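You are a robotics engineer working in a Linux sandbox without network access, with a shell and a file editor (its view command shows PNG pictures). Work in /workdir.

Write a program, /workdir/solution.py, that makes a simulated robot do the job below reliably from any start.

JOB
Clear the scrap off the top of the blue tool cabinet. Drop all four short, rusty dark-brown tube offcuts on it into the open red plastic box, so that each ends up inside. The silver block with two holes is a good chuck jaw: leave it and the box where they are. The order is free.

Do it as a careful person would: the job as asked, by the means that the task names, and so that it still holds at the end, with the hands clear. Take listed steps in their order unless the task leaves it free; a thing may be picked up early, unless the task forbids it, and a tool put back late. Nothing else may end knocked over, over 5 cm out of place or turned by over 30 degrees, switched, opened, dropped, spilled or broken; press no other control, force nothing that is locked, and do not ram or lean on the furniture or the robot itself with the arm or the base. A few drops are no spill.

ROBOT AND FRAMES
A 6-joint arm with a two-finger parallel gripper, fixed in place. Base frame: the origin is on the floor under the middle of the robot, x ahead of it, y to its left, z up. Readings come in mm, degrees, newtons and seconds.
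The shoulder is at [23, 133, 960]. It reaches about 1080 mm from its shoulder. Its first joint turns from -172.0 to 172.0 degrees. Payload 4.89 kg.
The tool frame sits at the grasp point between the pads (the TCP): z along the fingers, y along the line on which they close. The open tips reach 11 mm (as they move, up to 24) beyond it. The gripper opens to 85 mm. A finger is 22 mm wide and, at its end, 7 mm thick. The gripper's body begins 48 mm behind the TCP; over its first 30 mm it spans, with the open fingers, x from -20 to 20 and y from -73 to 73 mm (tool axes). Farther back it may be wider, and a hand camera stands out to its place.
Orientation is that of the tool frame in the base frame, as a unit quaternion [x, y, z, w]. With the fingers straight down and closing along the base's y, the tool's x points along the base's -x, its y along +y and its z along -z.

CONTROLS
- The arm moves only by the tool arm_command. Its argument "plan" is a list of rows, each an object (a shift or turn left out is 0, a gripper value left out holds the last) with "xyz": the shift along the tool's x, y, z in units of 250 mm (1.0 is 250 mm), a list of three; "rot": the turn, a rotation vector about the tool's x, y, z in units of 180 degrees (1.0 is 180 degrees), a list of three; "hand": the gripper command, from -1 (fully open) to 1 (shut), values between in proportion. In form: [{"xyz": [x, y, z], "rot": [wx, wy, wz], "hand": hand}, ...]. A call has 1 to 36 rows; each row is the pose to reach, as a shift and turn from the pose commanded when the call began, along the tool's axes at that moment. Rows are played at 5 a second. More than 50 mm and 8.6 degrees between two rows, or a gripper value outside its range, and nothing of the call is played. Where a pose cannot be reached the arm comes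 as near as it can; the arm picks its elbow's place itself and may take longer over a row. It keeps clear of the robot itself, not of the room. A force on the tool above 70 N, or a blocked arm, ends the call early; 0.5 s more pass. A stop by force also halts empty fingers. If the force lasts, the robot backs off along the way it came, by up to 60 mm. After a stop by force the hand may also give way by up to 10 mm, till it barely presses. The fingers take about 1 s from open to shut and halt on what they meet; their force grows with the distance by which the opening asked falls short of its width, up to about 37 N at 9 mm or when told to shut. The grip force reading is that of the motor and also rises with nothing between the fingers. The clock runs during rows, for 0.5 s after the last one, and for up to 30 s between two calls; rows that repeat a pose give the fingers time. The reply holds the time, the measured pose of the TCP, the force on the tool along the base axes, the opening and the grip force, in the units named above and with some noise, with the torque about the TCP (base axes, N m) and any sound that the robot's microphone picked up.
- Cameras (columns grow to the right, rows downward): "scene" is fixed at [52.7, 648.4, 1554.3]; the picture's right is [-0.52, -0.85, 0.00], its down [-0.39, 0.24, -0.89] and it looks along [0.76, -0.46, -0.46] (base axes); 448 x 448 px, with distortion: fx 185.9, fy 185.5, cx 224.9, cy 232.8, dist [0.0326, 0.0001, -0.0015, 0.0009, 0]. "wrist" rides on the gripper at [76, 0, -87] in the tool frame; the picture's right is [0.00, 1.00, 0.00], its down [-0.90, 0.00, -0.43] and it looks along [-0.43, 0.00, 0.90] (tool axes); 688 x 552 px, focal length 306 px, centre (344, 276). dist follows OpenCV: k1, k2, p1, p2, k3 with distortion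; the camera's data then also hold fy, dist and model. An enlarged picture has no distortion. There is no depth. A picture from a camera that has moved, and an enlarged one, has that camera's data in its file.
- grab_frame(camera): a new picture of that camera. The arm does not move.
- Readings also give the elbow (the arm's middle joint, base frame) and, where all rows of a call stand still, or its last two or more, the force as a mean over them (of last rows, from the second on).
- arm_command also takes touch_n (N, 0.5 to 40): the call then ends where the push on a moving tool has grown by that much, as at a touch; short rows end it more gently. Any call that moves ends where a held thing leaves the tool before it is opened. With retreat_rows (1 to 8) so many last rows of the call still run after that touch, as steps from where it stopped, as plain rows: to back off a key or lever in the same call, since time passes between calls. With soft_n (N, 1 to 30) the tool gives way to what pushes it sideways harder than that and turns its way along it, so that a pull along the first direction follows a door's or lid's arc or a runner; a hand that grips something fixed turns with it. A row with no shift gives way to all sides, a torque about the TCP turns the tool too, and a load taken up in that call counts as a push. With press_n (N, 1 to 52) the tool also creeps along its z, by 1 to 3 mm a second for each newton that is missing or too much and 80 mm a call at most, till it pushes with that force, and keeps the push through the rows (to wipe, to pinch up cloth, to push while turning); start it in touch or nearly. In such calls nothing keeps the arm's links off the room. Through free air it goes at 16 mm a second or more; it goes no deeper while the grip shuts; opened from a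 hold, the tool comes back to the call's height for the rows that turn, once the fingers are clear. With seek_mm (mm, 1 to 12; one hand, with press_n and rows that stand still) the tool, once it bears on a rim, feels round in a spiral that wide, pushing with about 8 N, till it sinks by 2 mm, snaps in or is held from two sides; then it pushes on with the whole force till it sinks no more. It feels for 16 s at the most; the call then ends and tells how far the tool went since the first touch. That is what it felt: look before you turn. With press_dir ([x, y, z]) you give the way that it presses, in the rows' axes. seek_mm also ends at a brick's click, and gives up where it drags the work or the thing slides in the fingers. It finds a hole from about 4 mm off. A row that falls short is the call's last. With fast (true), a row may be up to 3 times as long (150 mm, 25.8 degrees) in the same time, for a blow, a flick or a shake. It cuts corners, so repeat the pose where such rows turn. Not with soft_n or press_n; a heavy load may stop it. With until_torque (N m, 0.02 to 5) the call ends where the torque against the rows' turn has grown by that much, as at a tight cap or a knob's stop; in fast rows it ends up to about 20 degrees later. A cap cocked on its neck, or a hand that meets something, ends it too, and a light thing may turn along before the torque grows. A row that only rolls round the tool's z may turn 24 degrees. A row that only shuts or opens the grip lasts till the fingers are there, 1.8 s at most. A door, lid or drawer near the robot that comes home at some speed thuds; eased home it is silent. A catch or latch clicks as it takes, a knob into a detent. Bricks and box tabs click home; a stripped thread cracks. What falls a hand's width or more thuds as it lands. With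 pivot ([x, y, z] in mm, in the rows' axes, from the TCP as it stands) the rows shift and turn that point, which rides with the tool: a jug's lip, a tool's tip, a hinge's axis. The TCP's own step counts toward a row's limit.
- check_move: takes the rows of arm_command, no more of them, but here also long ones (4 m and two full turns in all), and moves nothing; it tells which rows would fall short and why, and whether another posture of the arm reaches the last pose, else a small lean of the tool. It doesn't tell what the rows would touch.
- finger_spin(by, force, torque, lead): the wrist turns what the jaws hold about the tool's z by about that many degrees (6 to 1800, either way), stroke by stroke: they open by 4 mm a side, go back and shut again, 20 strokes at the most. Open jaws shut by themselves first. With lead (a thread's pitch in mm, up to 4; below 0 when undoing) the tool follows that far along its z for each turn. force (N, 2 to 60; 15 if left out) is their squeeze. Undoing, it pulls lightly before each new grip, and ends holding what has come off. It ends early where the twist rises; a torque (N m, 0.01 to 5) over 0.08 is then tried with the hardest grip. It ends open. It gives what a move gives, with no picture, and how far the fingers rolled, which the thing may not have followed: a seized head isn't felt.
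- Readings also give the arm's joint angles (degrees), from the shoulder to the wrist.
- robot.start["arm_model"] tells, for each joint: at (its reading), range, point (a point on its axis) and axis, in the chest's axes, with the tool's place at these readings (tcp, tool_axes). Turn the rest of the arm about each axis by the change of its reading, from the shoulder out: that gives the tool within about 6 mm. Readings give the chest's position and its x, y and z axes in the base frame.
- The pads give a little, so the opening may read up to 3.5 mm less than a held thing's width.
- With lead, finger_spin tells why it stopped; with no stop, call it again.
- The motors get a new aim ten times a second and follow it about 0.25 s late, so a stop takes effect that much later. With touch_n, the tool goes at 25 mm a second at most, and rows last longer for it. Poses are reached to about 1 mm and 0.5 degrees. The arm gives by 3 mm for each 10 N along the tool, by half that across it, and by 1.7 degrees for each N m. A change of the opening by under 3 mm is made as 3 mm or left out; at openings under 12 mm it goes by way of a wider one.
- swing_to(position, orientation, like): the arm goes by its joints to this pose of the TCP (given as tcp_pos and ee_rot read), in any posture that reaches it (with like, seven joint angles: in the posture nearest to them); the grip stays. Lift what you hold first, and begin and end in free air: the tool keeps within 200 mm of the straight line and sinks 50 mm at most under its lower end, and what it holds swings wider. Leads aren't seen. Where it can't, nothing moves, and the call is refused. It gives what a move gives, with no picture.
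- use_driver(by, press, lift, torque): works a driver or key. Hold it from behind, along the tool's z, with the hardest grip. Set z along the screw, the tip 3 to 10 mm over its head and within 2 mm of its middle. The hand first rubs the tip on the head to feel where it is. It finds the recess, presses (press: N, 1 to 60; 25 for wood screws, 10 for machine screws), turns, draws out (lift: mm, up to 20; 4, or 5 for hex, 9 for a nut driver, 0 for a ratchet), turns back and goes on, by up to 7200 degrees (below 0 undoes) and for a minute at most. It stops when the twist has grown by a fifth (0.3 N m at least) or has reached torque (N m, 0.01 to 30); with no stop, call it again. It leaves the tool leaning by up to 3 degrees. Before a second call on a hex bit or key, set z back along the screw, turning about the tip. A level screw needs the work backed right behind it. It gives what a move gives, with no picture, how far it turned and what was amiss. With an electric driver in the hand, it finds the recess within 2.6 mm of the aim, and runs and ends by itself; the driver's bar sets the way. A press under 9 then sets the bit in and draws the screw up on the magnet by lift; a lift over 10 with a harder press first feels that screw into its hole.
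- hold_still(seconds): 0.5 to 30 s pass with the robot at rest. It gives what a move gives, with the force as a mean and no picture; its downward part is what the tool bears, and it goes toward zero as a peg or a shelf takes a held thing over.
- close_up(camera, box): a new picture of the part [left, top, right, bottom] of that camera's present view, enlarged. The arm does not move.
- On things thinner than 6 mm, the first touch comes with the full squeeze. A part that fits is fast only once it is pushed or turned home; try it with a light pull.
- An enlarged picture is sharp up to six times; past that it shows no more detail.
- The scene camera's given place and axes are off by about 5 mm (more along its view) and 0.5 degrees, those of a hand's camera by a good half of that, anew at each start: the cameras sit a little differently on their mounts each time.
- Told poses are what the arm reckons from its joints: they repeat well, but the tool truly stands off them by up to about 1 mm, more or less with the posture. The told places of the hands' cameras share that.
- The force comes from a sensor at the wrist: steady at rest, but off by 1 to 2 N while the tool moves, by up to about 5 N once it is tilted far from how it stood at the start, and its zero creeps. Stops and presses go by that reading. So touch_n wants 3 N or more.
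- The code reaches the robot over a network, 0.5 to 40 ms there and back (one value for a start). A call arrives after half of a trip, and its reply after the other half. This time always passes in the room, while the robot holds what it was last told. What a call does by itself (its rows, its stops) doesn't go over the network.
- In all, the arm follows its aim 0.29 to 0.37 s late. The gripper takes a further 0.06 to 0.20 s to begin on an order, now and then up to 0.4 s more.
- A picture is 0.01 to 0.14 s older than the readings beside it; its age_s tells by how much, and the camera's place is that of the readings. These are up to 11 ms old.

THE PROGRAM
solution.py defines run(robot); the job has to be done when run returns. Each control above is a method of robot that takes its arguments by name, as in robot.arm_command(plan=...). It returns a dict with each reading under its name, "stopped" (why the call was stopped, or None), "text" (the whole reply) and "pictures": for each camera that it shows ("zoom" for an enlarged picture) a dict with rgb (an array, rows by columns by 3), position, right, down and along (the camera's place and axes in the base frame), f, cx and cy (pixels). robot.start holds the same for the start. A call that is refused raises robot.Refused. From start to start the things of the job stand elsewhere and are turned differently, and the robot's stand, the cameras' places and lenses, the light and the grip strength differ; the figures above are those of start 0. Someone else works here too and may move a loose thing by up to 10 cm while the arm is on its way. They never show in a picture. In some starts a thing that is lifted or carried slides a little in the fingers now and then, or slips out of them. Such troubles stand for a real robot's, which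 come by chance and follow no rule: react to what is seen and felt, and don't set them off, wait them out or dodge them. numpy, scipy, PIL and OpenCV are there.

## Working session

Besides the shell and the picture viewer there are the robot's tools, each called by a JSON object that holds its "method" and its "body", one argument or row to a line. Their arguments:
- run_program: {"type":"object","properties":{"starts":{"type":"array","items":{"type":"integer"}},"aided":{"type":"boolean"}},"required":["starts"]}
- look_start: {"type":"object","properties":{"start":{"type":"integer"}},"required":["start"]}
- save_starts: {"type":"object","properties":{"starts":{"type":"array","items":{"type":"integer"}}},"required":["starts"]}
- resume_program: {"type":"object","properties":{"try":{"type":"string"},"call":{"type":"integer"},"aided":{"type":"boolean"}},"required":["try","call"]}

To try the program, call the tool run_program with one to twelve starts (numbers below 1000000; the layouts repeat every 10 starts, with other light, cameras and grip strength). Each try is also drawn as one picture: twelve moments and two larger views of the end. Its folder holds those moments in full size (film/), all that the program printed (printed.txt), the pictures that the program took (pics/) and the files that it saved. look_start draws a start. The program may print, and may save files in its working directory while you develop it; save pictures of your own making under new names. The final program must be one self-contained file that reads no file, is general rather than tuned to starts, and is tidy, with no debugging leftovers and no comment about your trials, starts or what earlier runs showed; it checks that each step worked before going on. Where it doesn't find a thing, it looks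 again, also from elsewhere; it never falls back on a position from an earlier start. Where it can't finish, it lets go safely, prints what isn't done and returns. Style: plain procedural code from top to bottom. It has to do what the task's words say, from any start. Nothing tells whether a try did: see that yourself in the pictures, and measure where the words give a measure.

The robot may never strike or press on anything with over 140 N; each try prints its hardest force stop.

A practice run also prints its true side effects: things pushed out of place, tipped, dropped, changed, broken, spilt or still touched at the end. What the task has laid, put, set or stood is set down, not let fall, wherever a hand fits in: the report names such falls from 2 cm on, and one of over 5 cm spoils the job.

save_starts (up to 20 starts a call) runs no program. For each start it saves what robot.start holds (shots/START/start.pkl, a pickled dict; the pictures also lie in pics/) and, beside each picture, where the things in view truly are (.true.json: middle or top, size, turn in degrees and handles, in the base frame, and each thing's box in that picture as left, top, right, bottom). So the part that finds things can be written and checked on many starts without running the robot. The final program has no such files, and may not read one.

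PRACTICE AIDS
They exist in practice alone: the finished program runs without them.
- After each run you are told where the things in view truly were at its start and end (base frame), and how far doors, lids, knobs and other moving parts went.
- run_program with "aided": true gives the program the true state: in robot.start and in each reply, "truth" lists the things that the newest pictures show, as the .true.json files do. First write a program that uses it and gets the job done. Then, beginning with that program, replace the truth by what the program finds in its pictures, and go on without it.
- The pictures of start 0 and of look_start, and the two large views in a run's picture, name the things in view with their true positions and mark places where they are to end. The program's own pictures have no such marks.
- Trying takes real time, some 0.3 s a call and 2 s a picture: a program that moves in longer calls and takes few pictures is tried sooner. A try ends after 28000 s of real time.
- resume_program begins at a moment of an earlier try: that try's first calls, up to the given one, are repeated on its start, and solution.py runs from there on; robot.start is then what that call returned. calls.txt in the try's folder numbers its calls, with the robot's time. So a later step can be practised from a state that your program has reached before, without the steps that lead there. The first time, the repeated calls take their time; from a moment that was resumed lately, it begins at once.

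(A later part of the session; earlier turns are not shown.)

```bash
cd /workdir; ls -R runs/002_start2; cat runs/002_start2/printed.txt | head -30; cat runs/002_start2/calls.txt
```

```text
runs/002_start2:
calls.txt
film
film.png
out.pkl
pics
printed.txt
solution.py

runs/002_start2/film:
00_0s.png
01_0s.png
02_5s.png
03_5s.png
04_5s.png
05_11s.png
06_11s.png
07_17s.png
08_17s.png
09_17s.png
10_19s.png
11_19s.png

runs/002_start2/pics:
000_scene.json
000_scene.png
000_wrist.json
000_wrist.png
003_wrist.json
003_wrist.png
007_wrist.json
007_wrist.png
011_zoom.json
011_zoom.png
012_zoom.json
012_zoom.png
015_wrist.json
015_wrist.png
019_wrist.json
019_wrist.png
022_wrist.json
022_wrist.png
026_wrist.json
026_wrist.png
{'stopped': None, 'text': 'every row is in reach', 'every row is in reach': '', 'pictures': {}}
move (520, -100, 1400) err [-0.2 -0.2 -0.3] [0. 0. 0.] [] None [-28.8, 7.9, 0.0, 40.3, 48.2, 90.0, -28.8] 3.3
time: 3.3
tcp_pos: [519.8, -100.2, 1399.7]
ee_rot: [0.0, 1.0, 0.0, 0.0]
force: [0.2, 0.2, -0.1]
ft_torque: [-0.01, 0.02, 0.0]
grip_width: 85.1
grasp_force: 0.1
joint angles: [-28.8, 7.9, 0.0, 40.3, 48.2, 90.0, -28.8]
elbow: [115.2, -22.1, 1381.0]
joints allow a turn about the tool's z of: [200.0, -140.0]
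chest position: [0.0, 0.1, 960.0]
chest axes: [[1.0, -0.0001, 0.0], [0.0001, 1.0, 0.0], [0.0, 0.0, 1.0]]
{'stopped': None, 'text': 'every row is in reach', 'every row is in reach': '', 'pictures': {}}
move (620, 100, 1400) err [-0.6  0.2 -0.5] [0.   0.34 0.  ] [] None [-3.5, 32.5, 0.0, 2.1, 34.9, 90.0, -3.5] 5.5
time: 5.5
tcp_pos: [619.4, 100.2, 1399.5]
ee_rot: [0.0, 1.0, 0.0, 0.003]
force: [-0.4, 0.2, 0.2]
ft_torque: [-0.02, -0.07, 0.0]
grip_width: 85.1
grasp_force: 0.0
joint angles: [-3.5, 32.5, 0.0, 2.1, 34.9, 90.0, -3.5]
elbow: [288.1, -7.0, 1317.9]
joints allow a turn about the tool's z of: [170.0, -170.0]
chest position: [0.0, 0.1, 960.0]
chest axes: [[1.0, 0.0001, 0.0], [-0.0001, 1.0, 0.0], [0.0, 0.0, 1.0]]
{'stopped': None, 'text': 'would fall short: row 1 (row 1: joint 3 at its end (1 is at the shoulder); short by 168.0 mm and 26.0 degrees; no clear posture reaches the last pose from here)', 'would fall short': 'row 1 (row 1: joint 3 at its end (1 is at the shoulder); short by 168.0 mm and 26.0 degrees; no clear posture reaches the last pose from here)', 'pictures': {}}
{'stopped': None, 'text': 'would fall short: row 1 (row 1: joint 3 at its end (1 is at the shoulder); short by 344.0 mm and 26.0 degrees; no clear posture reaches the last pose from here)', 'would fall short': 'row 1 (row 1: joint 3 at its end (1 is at the shoulder); short by 344.0 mm and 26.0 degrees; no clear posture reaches the last pose from here)', 'pictures': {}}
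1 0.1 s check_move
2 3.3 s arm_command
3 3.3 s grab_frame
4 3.3 s check_move
5 5.5 s arm_command
6 5.5 s grab_frame
7 5.5 s check_move
8 5.5 s check_move
9 5.5 s check_move
10 5.5 s close_up
11 5.6 s close_up
12 7.3 s arm_command
13 8.8 s hold_still
14 8.8 s grab_frame
15 10.6 s arm_command
16 12.1 s hold_still
17 12.2 s grab_frame
18 13.7 s arm_command
19 15.2 s hold_still
20 15.2 s grab_frame
21 17.0 s arm_command
22 18.5 s hold_still
23 18.6 s grab_frame
```

View /workdir/runs/002_start2/film.png

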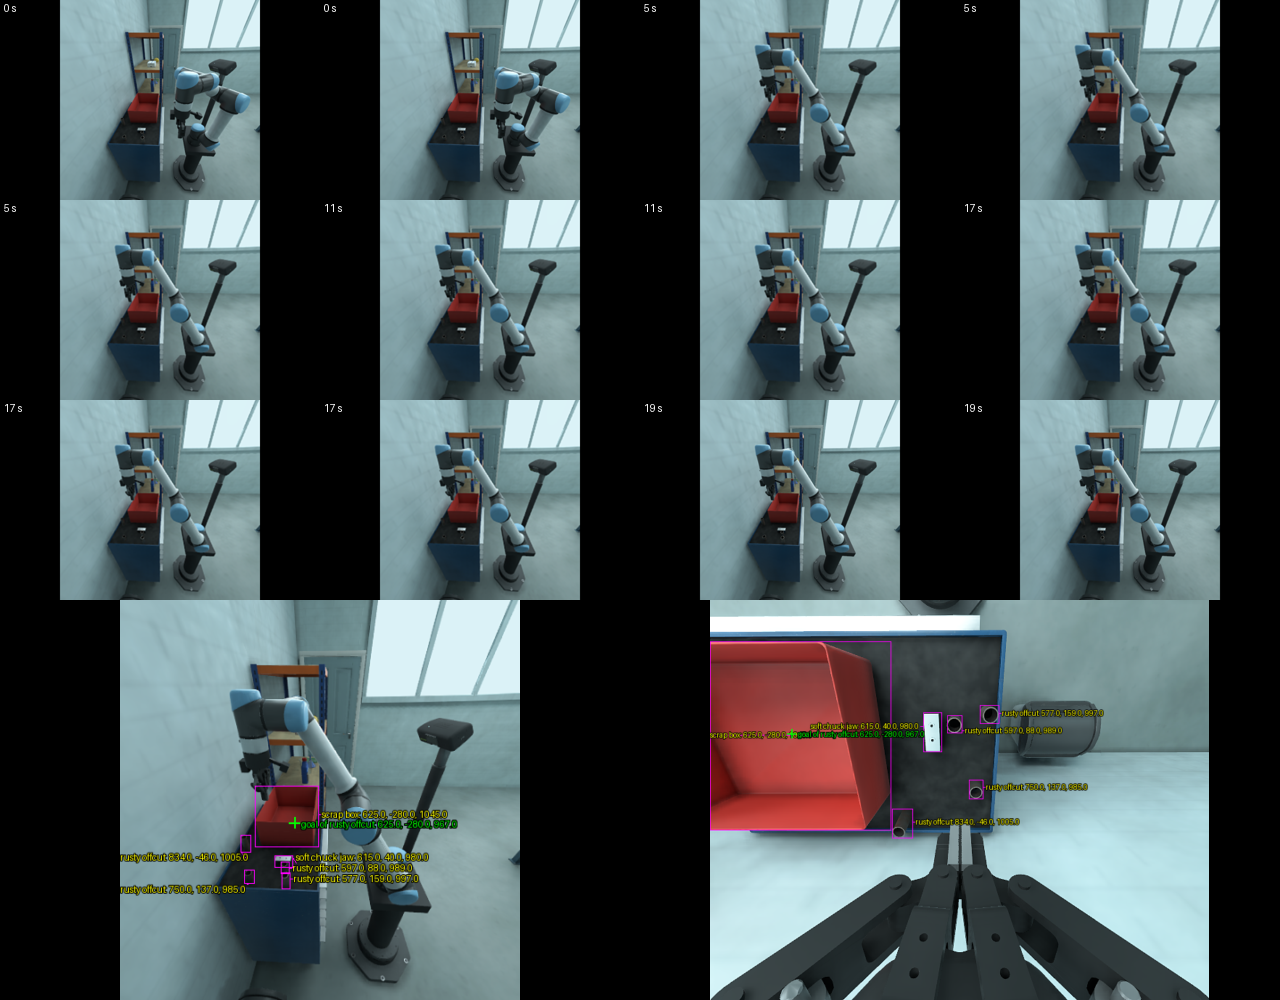

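View /workdir/runs/002_start2/pics/003_wrist.png

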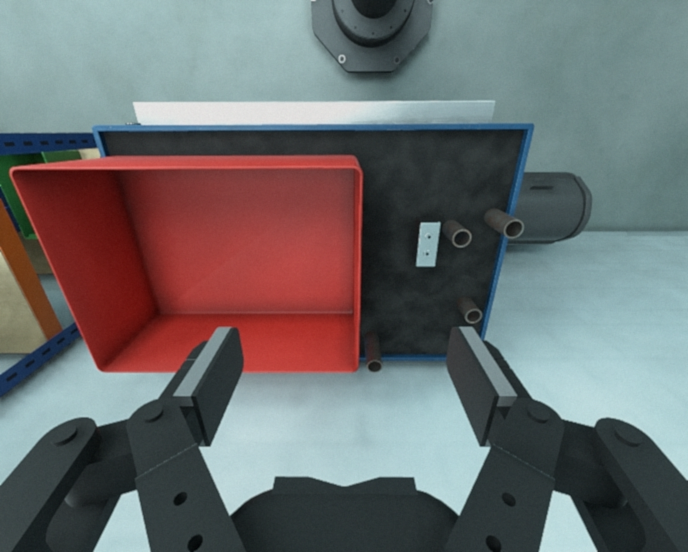

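View /workdir/runs/002_start2/pics/011_zoom.png

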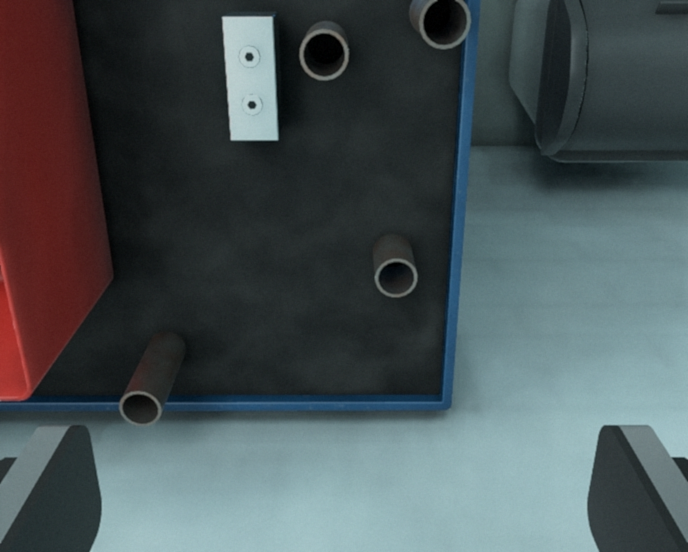

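View /workdir/runs/002_start2/pics/012_zoom.png

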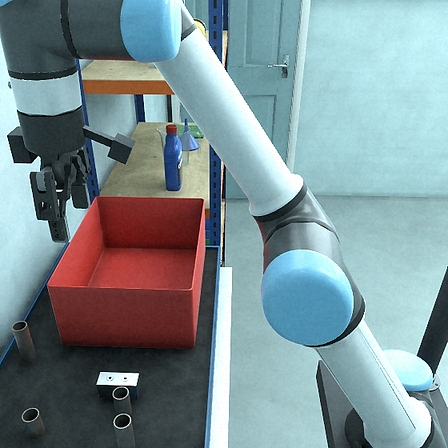

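View /workdir/runs/002_start2/pics/026_wrist.png

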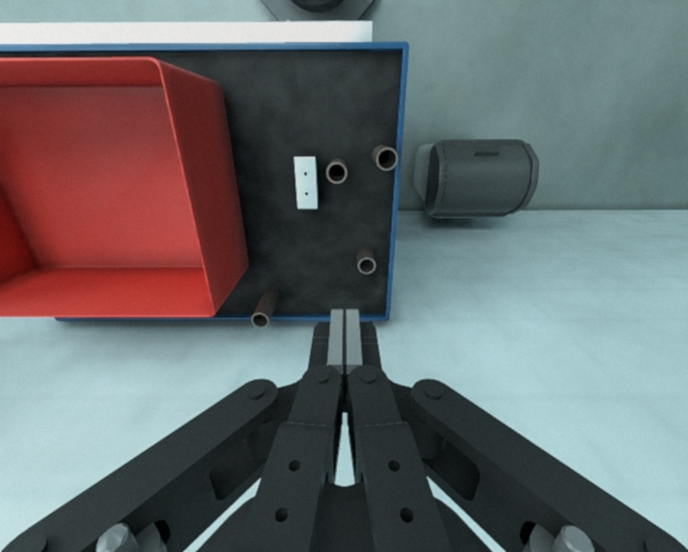

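```bash
cd /workdir; cat > solution.py <<'EOF'
import numpy as np, pickle, time
from scipy.spatial.transform import Rotation as Rot

def pose(r):
    return np.array(r["tcp_pos"], float), Rot.from_quat(r["ee_rot"]).as_matrix()

def move(robot, r, p, R, hand=None):
    p0, R0 = pose(r)
    d = R0.T @ (np.array(p, float) - p0)
    w = Rot.from_matrix(R0.T @ R).as_rotvec(degrees=True)
    n = int(max(5, np.ceil(np.linalg.norm(d) / 40), np.ceil(np.linalg.norm(w) / 8)))
    plan = [{"xyz": list(d * k / n / 250), "rot": list(w * k / n / 180)} for k in range(1, n + 1)]
    plan += [dict(plan[-1])]
    if hand is not None:
        for row in plan: row["hand"] = hand
    r = robot.arm_command(plan=plan)
    p1, R1 = pose(r)
    print("move", p, "err", (p1 - p).round(1), Rot.from_matrix(R1.T @ R).as_rotvec(degrees=True).round(2), r["stopped"], r["joint angles"], r["time"], r["grip_width"])
    return r

DOWN = np.diag([-1., 1, -1])
def run(robot):
    r = robot.start
    s = r["pictures"]["scene"]
    out = []
    P = np.array([400, 200, 1460.])
    for yaw, h in [(0, -1), (90, -1), (90, -0.2), (90, 0.05), (90, 0.3), (45, 0.05), (-45, 0.05), (-90, 0.05)]:
        R = Rot.from_euler("z", yaw, degrees=True).as_matrix() @ DOWN
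        r = move(robot, r, P, R, h)
        d = P + [0, 0, 130] - s["position"]
        u = s["cx"] + s["f"] * (d @ s["right"]) / (d @ s["along"]); v = s["cy"] + s["f"] * (d @ s["down"]) / (d @ s["along"])
        for box in ([u - 55, v - 25, u + 55, v + 85], [u - 100, v - 100, u + 100, v + 100])[: 2 if yaw == 0 else 1]:
            z = robot.close_up(camera="scene", box=[int(b) for b in box])
            out.append((r, z))
    pickle.dump(out, open("out.pkl", "wb"))
EOF
```

```text
(no output)
```

{"method": "run_program", "body": {
  "starts": [3]
}}

```text
start 3: the program ran to its end; ended at 19 s after 17 calls; force stops 0; side effects: none; picture: runs/003_start3/film.png
truly, at the start (base frame, mm): rusty offcut middle [719.0, 156.0, 985.0], turned 99.0 degrees; scrap box middle [760.0, -241.0, 1045.0], turned 0.0 degrees; rusty offcut middle [579.0, 103.0, 989.0], turned -89.0 degrees; rusty offcut middle [959.0, 27.0, 1005.0], turned -81.0 degrees; rusty offcut middle [634.0, 65.0, 997.0], turned -8.0 degrees
truly, at the end (base frame, mm): rusty offcut middle [719.0, 156.0, 985.0], turned 99.0 degrees; scrap box middle [760.0, -241.0, 1045.0], turned 0.0 degrees; rusty offcut middle [579.0, 103.0, 989.0], turned -89.0 degrees; rusty offcut middle [959.0, 27.0, 1005.0], turned -81.0 degrees; rusty offcut middle [634.0, 65.0, 997.0], turned -8.0 degrees
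move [ 400.  200. 1460.] err [-0.3  0.1 -0.8] [ 0.   -0.11  0.  ] None [10.6, 5.7, 0.0, 29.9, 35.6, 90.0, 10.6] 1.8 85.3
move [ 400.  200. 1460.] err [0.3 0.3 0.4] [0.08 0.08 0.  ] None [10.6, 6.1, 0.0, 29.2, 35.2, 89.9, -79.4] 5.0 85.3
move [ 400.  200. 1460.] err [0.3 0.3 0.4] [ 0.08  0.08 -0.16] None [10.6, 6.1, 0.0, 29.2, 35.2, 89.9, -79.4] 7.4 51.3
move [ 400.  200. 1460.] err [-0.4 -0.9 -0.4] [ 0.08  0.08 -0.16] None [10.4, 5.7, 0.0, 29.9, 35.5, 89.9, -79.5] 9.4 40.3
move [ 400.  200. 1460.] err [ 0.2  0.4 -0.6] [-0.49 -0.32  0.4 ] None [10.9, 5.5, 0.0, 30.4, 36.3, 90.4, -79.5] 11.6 30.4
move [ 400.  200. 1460.] err [-0.7  0.   1.2] [0.   0.   0.03] None [10.6, 6.1, 0.0, 29.1, 35.1, 90.0, -34.5] 13.6 40.3
move [ 400.  200. 1460.] err [ 0.4 -0.4 -0.3] [ 0.12 -0.3  -0.18] None [10.3, 5.8, 0.0, 29.7, 35.5, 89.6, 55.5] 16.9 40.3
move [ 400.  200. 1460.] err [ 0.3  0.1 -0.2] [0.   0.   0.16] None [10.6, 5.9, 0.0, 29.6, 35.5, 90.0, 100.4] 18.9 40.3
```

```bash
cd /workdir; cat > hull.py <<'EOF'
import pickle, numpy as np, cv2
from scipy.spatial.transform import Rotation as Rot
out=pickle.load(open('runs/003_start3/out.pkl','rb'))
def proj(c,P):
    d=P-c['position']; z=d@c['along']
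    return np.stack([c['cx']+c['f']*(d@c['right'])/z, c['cy']+c['f']*(d@c['down'])/z],-1)
ims=[]
for i in [0,1,2,3,5,4]:
    r,z=out[i]; c=z['pictures']['zoom']
    p=np.array(r['tcp_pos']); R=Rot.from_quat(r['ee_rot']).as_matrix()
    ax=0 if i<2 else 1
    S=2.0
    a=np.arange(-150,150,1/S); b=np.arange(-320,40,1/S)
    A,B=np.meshgrid(a,b)
    P=p+A[...,None]*R[:,ax]+B[...,None]*R[:,2]
    uv=proj(c,P).astype(np.float32)
    im=cv2.remap(c['rgb'],uv[...,0],uv[...,1],cv2.INTER_CUBIC)
    im=(255*(im/255.)**0.6).astype(np.uint8)
    for x in range(-140,150,20):
        cv2.line(im,(int((x+150)*S),0),(int((x+150)*S),720),(255,255,0) if x else (255,0,0),1); cv2.putText(im,str(x),(int((x+150)*S)-12,715),0,0.35,(255,0,0))
    for y in range(-300,40,20):
        cv2.line(im,(0,int((y+320)*S)),(600,int((y+320)*S)),(255,255,0) if y else (255,0,0),1); cv2.putText(im,str(y),(0,int((y+320)*S)),0,0.35,(255,0,0))
    ims.append(im)
cv2.imwrite('pics/hand.png',np.vstack([np.hstack(ims[:3]),np.hstack(ims[3:])])[:,:,::-1])
cv2.imwrite('pics/hand2.png',np.vstack([np.hstack([(255*(out[i][1]['pictures']['zoom']['rgb']/255.)**0.6).astype(np.uint8) for i in row]) for row in [(0,2,3),(6,7,8)]])[:,:,::-1])
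EOF
python3 hull.py
```

```text
(no output)
```

View /workdir/pics/hand.png

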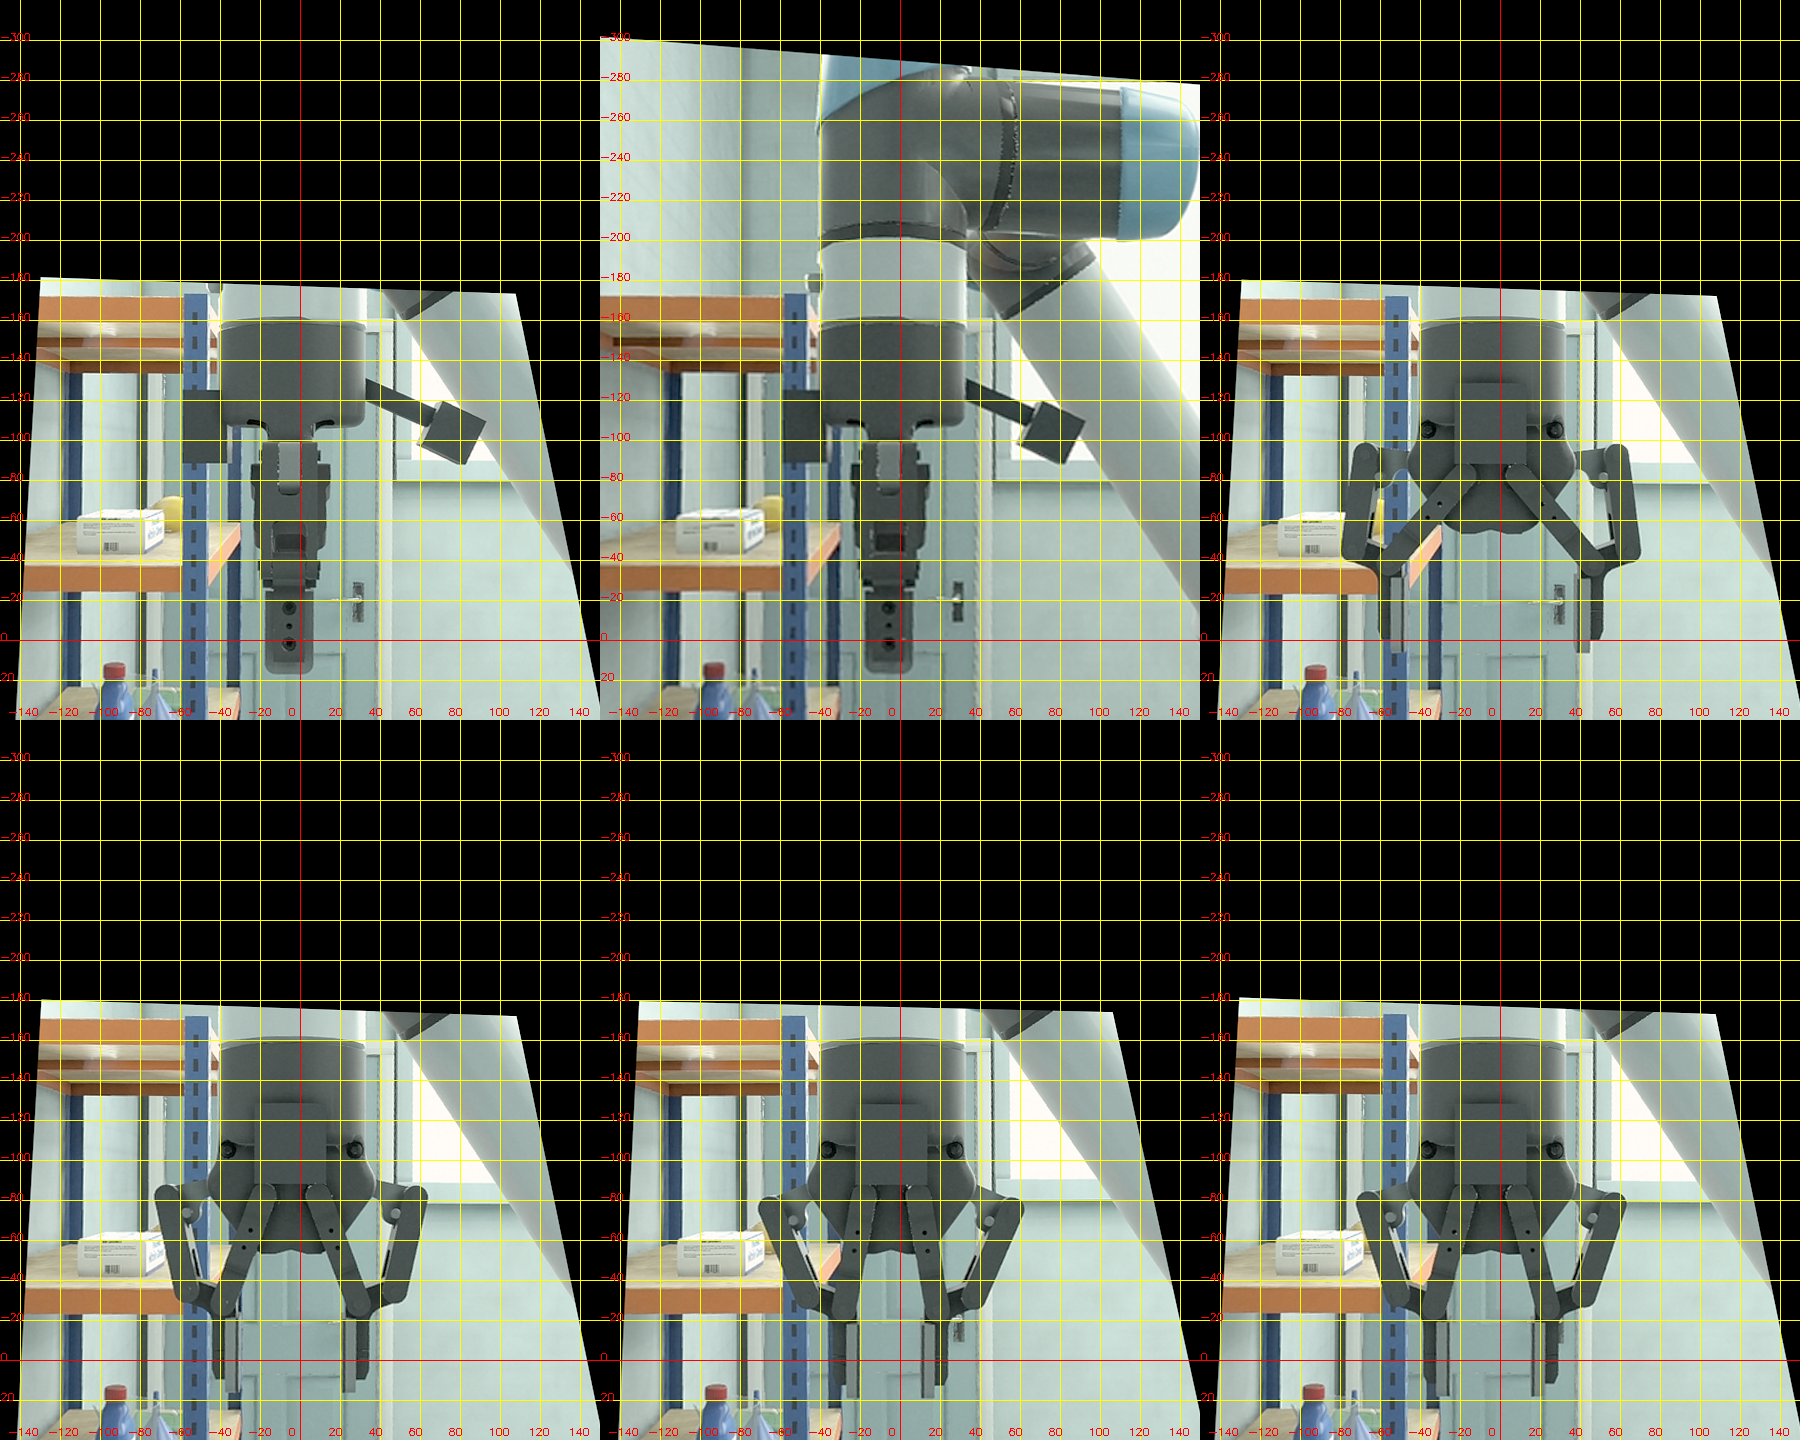

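View /workdir/pics/hand2.png

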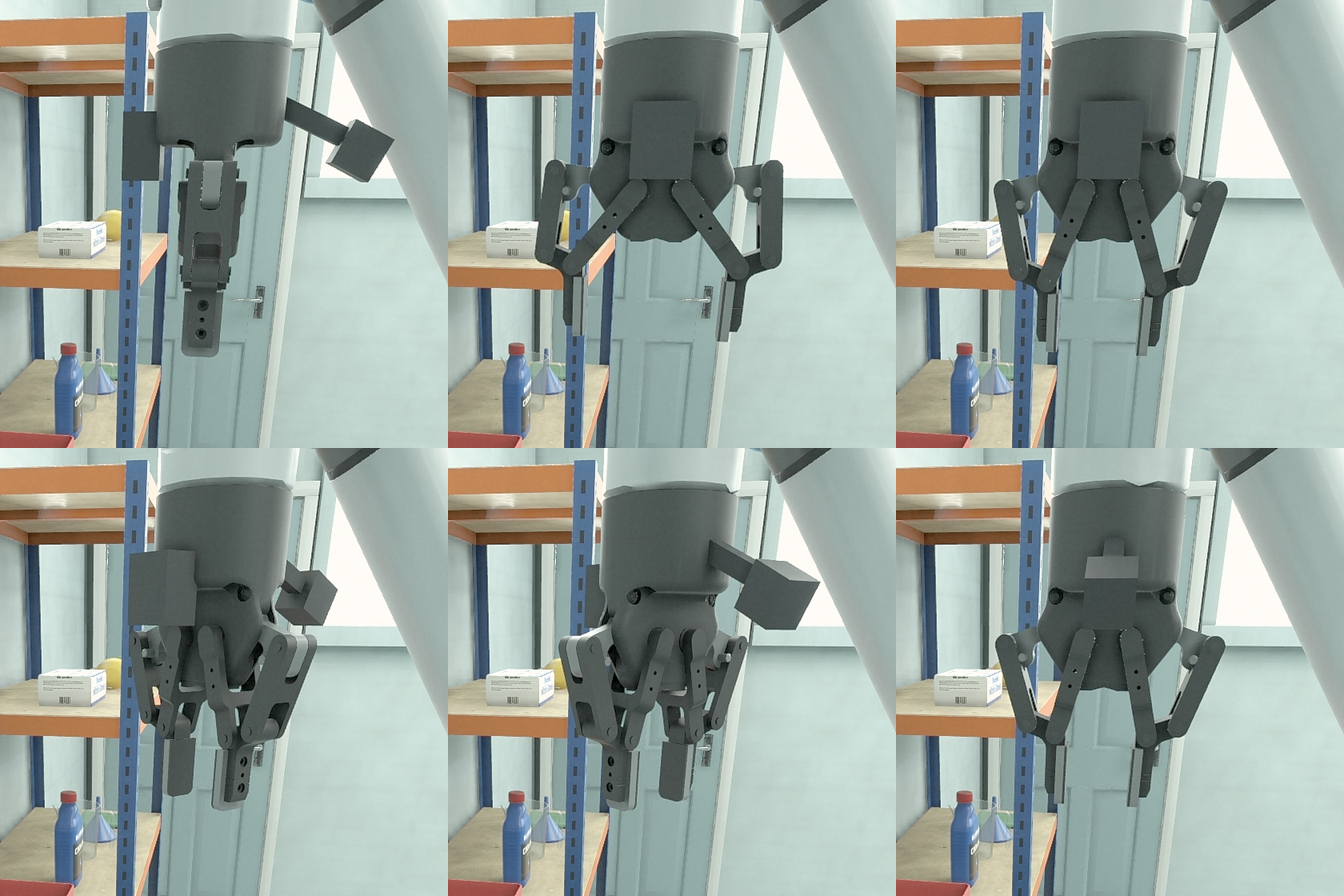

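```bash
cd /workdir; cat > m1.py <<'EOF'
import pickle, numpy as np, cv2
out=pickle.load(open('runs/002_start2/out.pkl','rb'))
def ray(c,u,v):
    d=c['along']+c['right']*(u-c['cx'])/c['f']+c['down']*(v-c['cy'])/c['f']; return d/np.linalg.norm(d)
def onz(c,u,v,z):
    d=ray(c,u,v); return (c['position']+d*(z-c['position'][2])/d[2]).round(1)
def tri(obs):
    A=np.zeros((3,3));b=np.zeros(3)
    for c,u,v in obs:
        d=ray(c,u,v);M=np.eye(3)-np.outer(d,d);A+=M;b+=M@c['position']
    return np.linalg.solve(A,b).round(1)
a=out[1]['pictures']['wrist']; b=out[-1]['pictures']['wrist']
print('front-left corner',tri([(a,533.5,124),(b,409,41.5)]))
print('corner',onz(a,93,126,965),onz(b,389,321,965),onz(b,55,320,965))
print('wall',onz(a,650,231,0),onz(b,650,210,0))
print('rim',onz(a,9,167,1130),onz(a,363,166,1130),onz(a,359,373,1130),onz(a,98,372,1130))
print('bottom',onz(b,249,268,960),onz(b,222,82,960), onz(a,358,155,960))
print('tubes',tri([(a,513.5,229),(b,386,158.5)]),tri([(a,461.5,238),(b,337,173)]),tri([(a,473,316),(b,367,266)]),tri([(a,374.5,365),(b,261,320)]))
im=b['rgb']
print(im[200:240,260:280].reshape(-1,3).mean(0),im[200:240,260:280].reshape(-1,3).std(0),im[296:308,262:270].reshape(-1,3).mean(0))
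EOF
python3 m1.py
```

```text
front-left corner [434.8 190.4 963.4]
corner [ 437.6 -483.4  965. ] [896.  191.8 965. ] [ 892.7 -485.7  965. ]
wall [ 901.7 1442.9    0. ] [ 903.5 1597.9    0. ]
rim [ 479.9 -468.9 1130. ] [ 479.   -79.2 1130. ] [ 776.4  -77.3 1130. ] [ 773.8 -472.6 1130. ]
bottom [779.8 -78.6 960. ] [482.  -77.7 960. ] [479.3 -77.5 960. ]
tubes [ 580.1  158.6 1033.9] [ 601.8   90.3 1012.2] [ 755.6  139.9 1005. ] [ 841.   -43.2 1041.2]
[27.13125 31.92125 32.3925 ] [3.742195   4.08289706 3.94093184] [43.59375    43.96875    41.35416667]
```

```bash
cd /workdir; cat > kin.py <<'EOF'
import numpy as np, pickle, time
from scipy.spatial.transform import Rotation as Rot
DOWN = np.diag([-1., 1, -1])
def ik(p,R):
    z=R[:,2]; W=np.array(p)-242*z-[60,0,960]
    q1=np.arctan2(W[1],W[0])-np.arcsin(134/np.hypot(W[0],W[1]))
    er=np.array([np.cos(q1),np.sin(q1),0]); et=np.array([-er[1],er[0],0])
    u=np.cross(z,et); u/=np.linalg.norm(u)
    w1=W-100*u; r,h=w1@er,w1[2]
    D=np.hypot(r,h)
    c=(D*D-425**2-392**2)/(2*425*392)
    q4=np.arccos(np.clip(c,-1,1))
    q7=np.arctan2(np.cross(-u,R[:,0])@z,-u@R[:,0])
    return np.degrees([q1,q4,q7]).round(1),round(817-D,1)
def ori(yaw,pitch):
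    return Rot.from_euler('y',-pitch,degrees=True).as_matrix()@Rot.from_euler('z',yaw,degrees=True).as_matrix()@DOWN
def campose(C,yaw,pitch):
    R=ori(yaw,pitch); return np.array(C)-R@[76,0,-87],R
if __name__=='__main__':
    print(ik((520,-100,1400),DOWN),ik((619.4,100.2,1399.5),DOWN))
    for a in [((470,-130,1480),0,5),((520,80,1380),0,5),((700,-20,1400),90,15),((720,-250,1400),-90,20),((760,-250,1400),90,25),((800,-50,1400),90,25),((800,-50,1400),150,25)]:
        p,R=campose(*a); print(a,p.round(),ik(p,R))
EOF
python3 kin.py
cat kin.py | sed '/^if __name__/,$d' > solution.py
cat >> solution.py <<'EOF'
def pose(r):
    return np.array(r["tcp_pos"], float), Rot.from_quat(r["ee_rot"]).as_matrix()

def move(robot, r, p, R, hand=None):
    p0, R0 = pose(r)
    d = R0.T @ (np.array(p, float) - p0)
    w = Rot.from_matrix(R0.T @ R).as_rotvec(degrees=True)
    n = int(max(5, np.ceil(np.linalg.norm(d) / 40), np.ceil(np.linalg.norm(w) / 8)))
    plan = [{"xyz": list(d * k / n / 250), "rot": list(w * k / n / 180)} for k in range(1, n + 1)]
    plan += [dict(plan[-1])]
    if hand is not None:
        for row in plan: row["hand"] = hand
    r = robot.arm_command(plan=plan)
    p1, R1 = pose(r)
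    return r

def run(robot):
    r = robot.start
    out = []
    for a in [((470,-130,1480),0,5),((520,80,1380),0,5),((680,0,1400),80,15),((700,-100,1400),0,35),((700,-250,1400),-80,20)]:
        p,R=campose(*a)
        r = move(robot, r, p, R, 0.8)
        if a[2]==35: continue
        g=robot.grab_frame(camera="wrist")
        out.append((r,g["pictures"]["wrist"]))
    print(g["text"], list(g))
    pickle.dump(out, open("out.pkl", "wb"))
EOF
```

```text
(array([-28.8,  40.3, -28.8]), np.float64(49.9)) (array([-3.5,  0. , -3.5]), np.float64(-0.9))
((470, -130, 1480), 0, 5) [ 553. -130. 1400.] (array([-31.3,  39.4, -31.2]), np.float64(47.8))
((520, 80, 1380), 0, 5) [ 603.   80. 1300.] (array([-6. , 60.8, -6. ]), np.float64(112.1))
((700, -20, 1400), 90, 15) [ 723.   56. 1316.] (array([ -7.5,  47.6, -97.3]), np.float64(69.3))
((720, -250, 1400), -90, 20) [ 750. -326. 1318.] (array([-39.5,  19.7,  52.3]), np.float64(12.1))
((760, -250, 1400), 90, 25) [ 797. -174. 1321.] (array([ -27.1,   37.6, -114.9]), np.float64(43.5))
((800, -50, 1400), 90, 25) [ 837.   26. 1321.] (array([ -9.2,  32.3, -98.4]), np.float64(32.2))
((800, -50, 1400), 150, 25) [ 777.  -12. 1293.] (array([ -13.7,   56. , -162.5]), np.float64(95.4))
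```

{"method": "run_program", "body": {
  "starts": [0,1,2,3,4,5,6,7,8,9]
}}

```text
start 0: the program ran to its end; ended at 14 s after 9 calls; force stops 0; side effects: none; picture: runs/004_start0/film.png
truly, at the start (base frame, mm): rusty offcut middle [743.0, 9.0, 985.0], turned 22.0 degrees; scrap box middle [760.0, -246.0, 1045.0], turned 0.0 degrees; rusty offcut middle [576.0, 48.0, 989.0], turned -63.0 degrees; rusty offcut middle [657.0, 165.0, 1005.0], turned -90.0 degrees; rusty offcut middle [611.0, 167.0, 997.0], turned -4.0 degrees
truly, at the end (base frame, mm): rusty offcut middle [743.0, 9.0, 985.0], turned 22.0 degrees; scrap box middle [760.0, -246.0, 1045.0], turned 0.0 degrees; rusty offcut middle [576.0, 48.0, 989.0], turned -63.0 degrees; rusty offcut middle [657.0, 165.0, 1005.0], turned -90.0 degrees; rusty offcut middle [611.0, 167.0, 997.0], turned -4.0 degrees
taken ['stopped', 'text', 'taken', 'pictures']

start 1: the program ran to its end; ended at 15 s after 9 calls; force stops 0; side effects: none; picture: runs/004_start1/film.png
truly, at the start (base frame, mm): rusty offcut middle [864.0, 208.0, 985.0], turned -98.0 degrees; scrap box middle [814.0, -230.0, 1045.0], turned 0.0 degrees; rusty offcut middle [563.0, 45.0, 989.0], turned -176.0 degrees; rusty offcut middle [939.0, 205.0, 1005.0], turned -158.0 degrees; rusty offcut middle [569.0, 128.0, 997.0], turned -8.0 degrees
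truly, at the end (base frame, mm): rusty offcut middle [864.0, 208.0, 985.0], turned -98.0 degrees; scrap box middle [814.0, -230.0, 1045.0], turned 0.0 degrees; rusty offcut middle [563.0, 45.0, 989.0], turned -176.0 degrees; rusty offcut middle [939.0, 205.0, 1005.0], turned -158.0 degrees; rusty offcut middle [569.0, 128.0, 997.0], turned -8.0 degrees
taken ['stopped', 'text', 'taken', 'pictures']

start 2: the program ran to its end; ended at 15 s after 9 calls; force stops 0; side effects: none; picture: runs/004_start2/film.png
truly, at the start (base frame, mm): rusty offcut middle [750.0, 137.0, 985.0], turned 172.0 degrees; scrap box middle [625.0, -280.0, 1045.0], turned 0.0 degrees; rusty offcut middle [597.0, 88.0, 989.0], turned 22.0 degrees; rusty offcut middle [834.0, -46.0, 1005.0], turned -90.0 degrees; rusty offcut middle [577.0, 159.0, 997.0], turned 73.0 degrees
truly, at the end (base frame, mm): rusty offcut middle [750.0, 137.0, 985.0], turned 172.0 degrees; scrap box middle [625.0, -280.0, 1045.0], turned 0.0 degrees; rusty offcut middle [597.0, 88.0, 989.0], turned 22.0 degrees; rusty offcut middle [834.0, -46.0, 1005.0], turned -90.0 degrees; rusty offcut middle [577.0, 159.0, 997.0], turned 73.0 degrees
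taken ['stopped', 'text', 'taken', 'pictures']

start 3: the program ran to its end; ended at 15 s after 9 calls; force stops 0; side effects: none; picture: runs/004_start3/film.png
truly, at the start (base frame, mm): rusty offcut middle [719.0, 156.0, 985.0], turned 99.0 degrees; scrap box middle [760.0, -241.0, 1045.0], turned 0.0 degrees; rusty offcut middle [579.0, 103.0, 989.0], turned -89.0 degrees; rusty offcut middle [959.0, 27.0, 1005.0], turned -81.0 degrees; rusty offcut middle [634.0, 65.0, 997.0], turned -8.0 degrees
truly, at the end (base frame, mm): rusty offcut middle [719.0, 156.0, 985.0], turned 99.0 degrees; scrap box middle [760.0, -241.0, 1045.0], turned 0.0 degrees; rusty offcut middle [579.0, 103.0, 989.0], turned -89.0 degrees; rusty offcut middle [959.0, 27.0, 1005.0], turned -81.0 degrees; rusty offcut middle [634.0, 65.0, 997.0], turned -8.0 degrees
taken ['stopped', 'text', 'taken', 'pictures']

start 4: the program ran to its end; ended at 14 s after 9 calls; force stops 0; side effects: none; picture: runs/004_start4/film.png
truly, at the start (base frame, mm): rusty offcut middle [753.0, -43.0, 985.0], turned -91.0 degrees; scrap box middle [632.0, -282.0, 1045.0], turned 180.0 degrees; rusty offcut middle [553.0, -51.0, 989.0], turned 175.0 degrees; rusty offcut middle [811.0, -11.0, 1005.0], turned -161.0 degrees; rusty offcut middle [509.0, 18.0, 997.0], turned -110.0 degrees
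truly, at the end (base frame, mm): rusty offcut middle [753.0, -43.0, 985.0], turned -91.0 degrees; scrap box middle [632.0, -282.0, 1045.0], turned 180.0 degrees; rusty offcut middle [553.0, -51.0, 989.0], turned 175.0 degrees; rusty offcut middle [811.0, -11.0, 1005.0], turned -161.0 degrees; rusty offcut middle [509.0, 18.0, 997.0], turned -110.0 degrees
taken ['stopped', 'text', 'taken', 'pictures']

start 5: the program ran to its end; ended at 14 s after 9 calls; force stops 0; side effects: none; picture: runs/004_start5/film.png
truly, at the start (base frame, mm): rusty offcut middle [797.0, 187.0, 985.0], turned -66.0 degrees; scrap box middle [747.0, -230.0, 1045.0], turned 0.0 degrees; rusty offcut middle [544.0, 163.0, 989.0], turned -117.0 degrees; rusty offcut middle [717.0, 143.0, 1005.0], turned -119.0 degrees; rusty offcut middle [621.0, 50.0, 997.0], turned 3.0 degrees
truly, at the end (base frame, mm): rusty offcut middle [797.0, 187.0, 985.0], turned -66.0 degrees; scrap box middle [747.0, -230.0, 1045.0], turned 0.0 degrees; rusty offcut middle [544.0, 163.0, 989.0], turned -117.0 degrees; rusty offcut middle [717.0, 143.0, 1005.0], turned -119.0 degrees; rusty offcut middle [621.0, 50.0, 997.0], turned 3.0 degrees
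taken ['stopped', 'text', 'taken', 'pictures']

start 6: the program ran to its end; ended at 13 s after 9 calls; force stops 0; side effects: none; picture: runs/004_start6/film.png
truly, at the start (base frame, mm): rusty offcut middle [797.0, 150.0, 985.0], turned 16.0 degrees; scrap box middle [753.0, -241.0, 1045.0], turned -180.0 degrees; rusty offcut middle [546.0, -105.0, 989.0], turned 45.0 degrees; rusty offcut middle [690.0, -4.0, 1005.0], turned -175.0 degrees; rusty offcut middle [526.0, -17.0, 997.0], turned 31.0 degrees
truly, at the end (base frame, mm): rusty offcut middle [797.0, 150.0, 985.0], turned 16.0 degrees; scrap box middle [753.0, -241.0, 1045.0], turned -180.0 degrees; rusty offcut middle [546.0, -105.0, 989.0], turned 45.0 degrees; rusty offcut middle [690.0, -4.0, 1005.0], turned -175.0 degrees; rusty offcut middle [526.0, -17.0, 997.0], turned 31.0 degrees
taken ['stopped', 'text', 'taken', 'pictures']

start 7: the program ran to its end; ended at 14 s after 9 calls; force stops 0; side effects: none; picture: runs/004_start7/film.png
truly, at the start (base frame, mm): rusty offcut middle [714.0, -19.0, 985.0], turned 45.0 degrees; scrap box middle [826.0, -330.0, 1045.0], turned 0.0 degrees; rusty offcut middle [563.0, -283.0, 989.0], turned 144.0 degrees; rusty offcut middle [801.0, -66.0, 1005.0], turned -156.0 degrees; rusty offcut middle [589.0, 8.0, 997.0], turned 166.0 degrees
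truly, at the end (base frame, mm): rusty offcut middle [714.0, -19.0, 985.0], turned 45.0 degrees; scrap box middle [826.0, -330.0, 1045.0], turned 0.0 degrees; rusty offcut middle [563.0, -283.0, 989.0], turned 144.0 degrees; rusty offcut middle [801.0, -66.0, 1005.0], turned -156.0 degrees; rusty offcut middle [589.0, 8.0, 997.0], turned 166.0 degrees
taken ['stopped', 'text', 'taken', 'pictures']

start 8: the program ran to its end; ended at 13 s after 9 calls; force stops 0; side effects: none; picture: runs/004_start8/film.png
truly, at the start (base frame, mm): rusty offcut middle [780.0, -88.0, 985.0], turned -26.0 degrees; scrap box middle [705.0, -293.0, 1045.0], turned -87.0 degrees; rusty offcut middle [625.0, 74.0, 989.0], turned -156.0 degrees; rusty offcut middle [891.0, -27.0, 1005.0], turned -49.0 degrees; rusty offcut middle [626.0, -2.0, 997.0], turned -63.0 degrees
truly, at the end (base frame, mm): rusty offcut middle [780.0, -88.0, 985.0], turned -26.0 degrees; scrap box middle [705.0, -293.0, 1045.0], turned -87.0 degrees; rusty offcut middle [625.0, 74.0, 989.0], turned -156.0 degrees; rusty offcut middle [891.0, -27.0, 1005.0], turned -49.0 degrees; rusty offcut middle [626.0, -2.0, 997.0], turned -63.0 degrees
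taken ['stopped', 'text', 'taken', 'pictures']

start 9: the program ran to its end; ended at 13 s after 9 calls; force stops 0; side effects: none; picture: runs/004_start9/film.png
truly, at the start (base frame, mm): rusty offcut middle [885.0, -228.0, 985.0], turned -98.0 degrees; scrap box middle [650.0, -256.0, 1045.0], turned -177.0 degrees; rusty offcut middle [707.0, 6.0, 989.0], turned -58.0 degrees; rusty offcut middle [664.0, 129.0, 1005.0], turned -20.0 degrees; rusty offcut middle [549.0, 141.0, 997.0], turned 94.0 degrees
truly, at the end (base frame, mm): rusty offcut middle [885.0, -228.0, 985.0], turned -98.0 degrees; scrap box middle [650.0, -256.0, 1045.0], turned -177.0 degrees; rusty offcut middle [707.0, 6.0, 989.0], turned -58.0 degrees; rusty offcut middle [664.0, 129.0, 1005.0], turned -20.0 degrees; rusty offcut middle [549.0, 141.0, 997.0], turned 94.0 degrees
taken ['stopped', 'text', 'taken', 'pictures']
```

```bash
cd /workdir; cat > mont.py <<'EOF'
import pickle,numpy as np,cv2
for g,ss in enumerate([(0,1,3,4),(5,7,8,9)]):
    rows=[]
    for s in ss:
        o=pickle.load(open(f'runs/004_start{s}/out.pkl','rb'))
        rows.append(np.hstack([cv2.resize(c['rgb'],(516,414),interpolation=cv2.INTER_AREA) for r,c in o]))
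    cv2.imwrite(f'pics/sv{g}.png',np.vstack(rows)[:,:,::-1])
EOF
python3 mont.py
```

```text
(no output)
```

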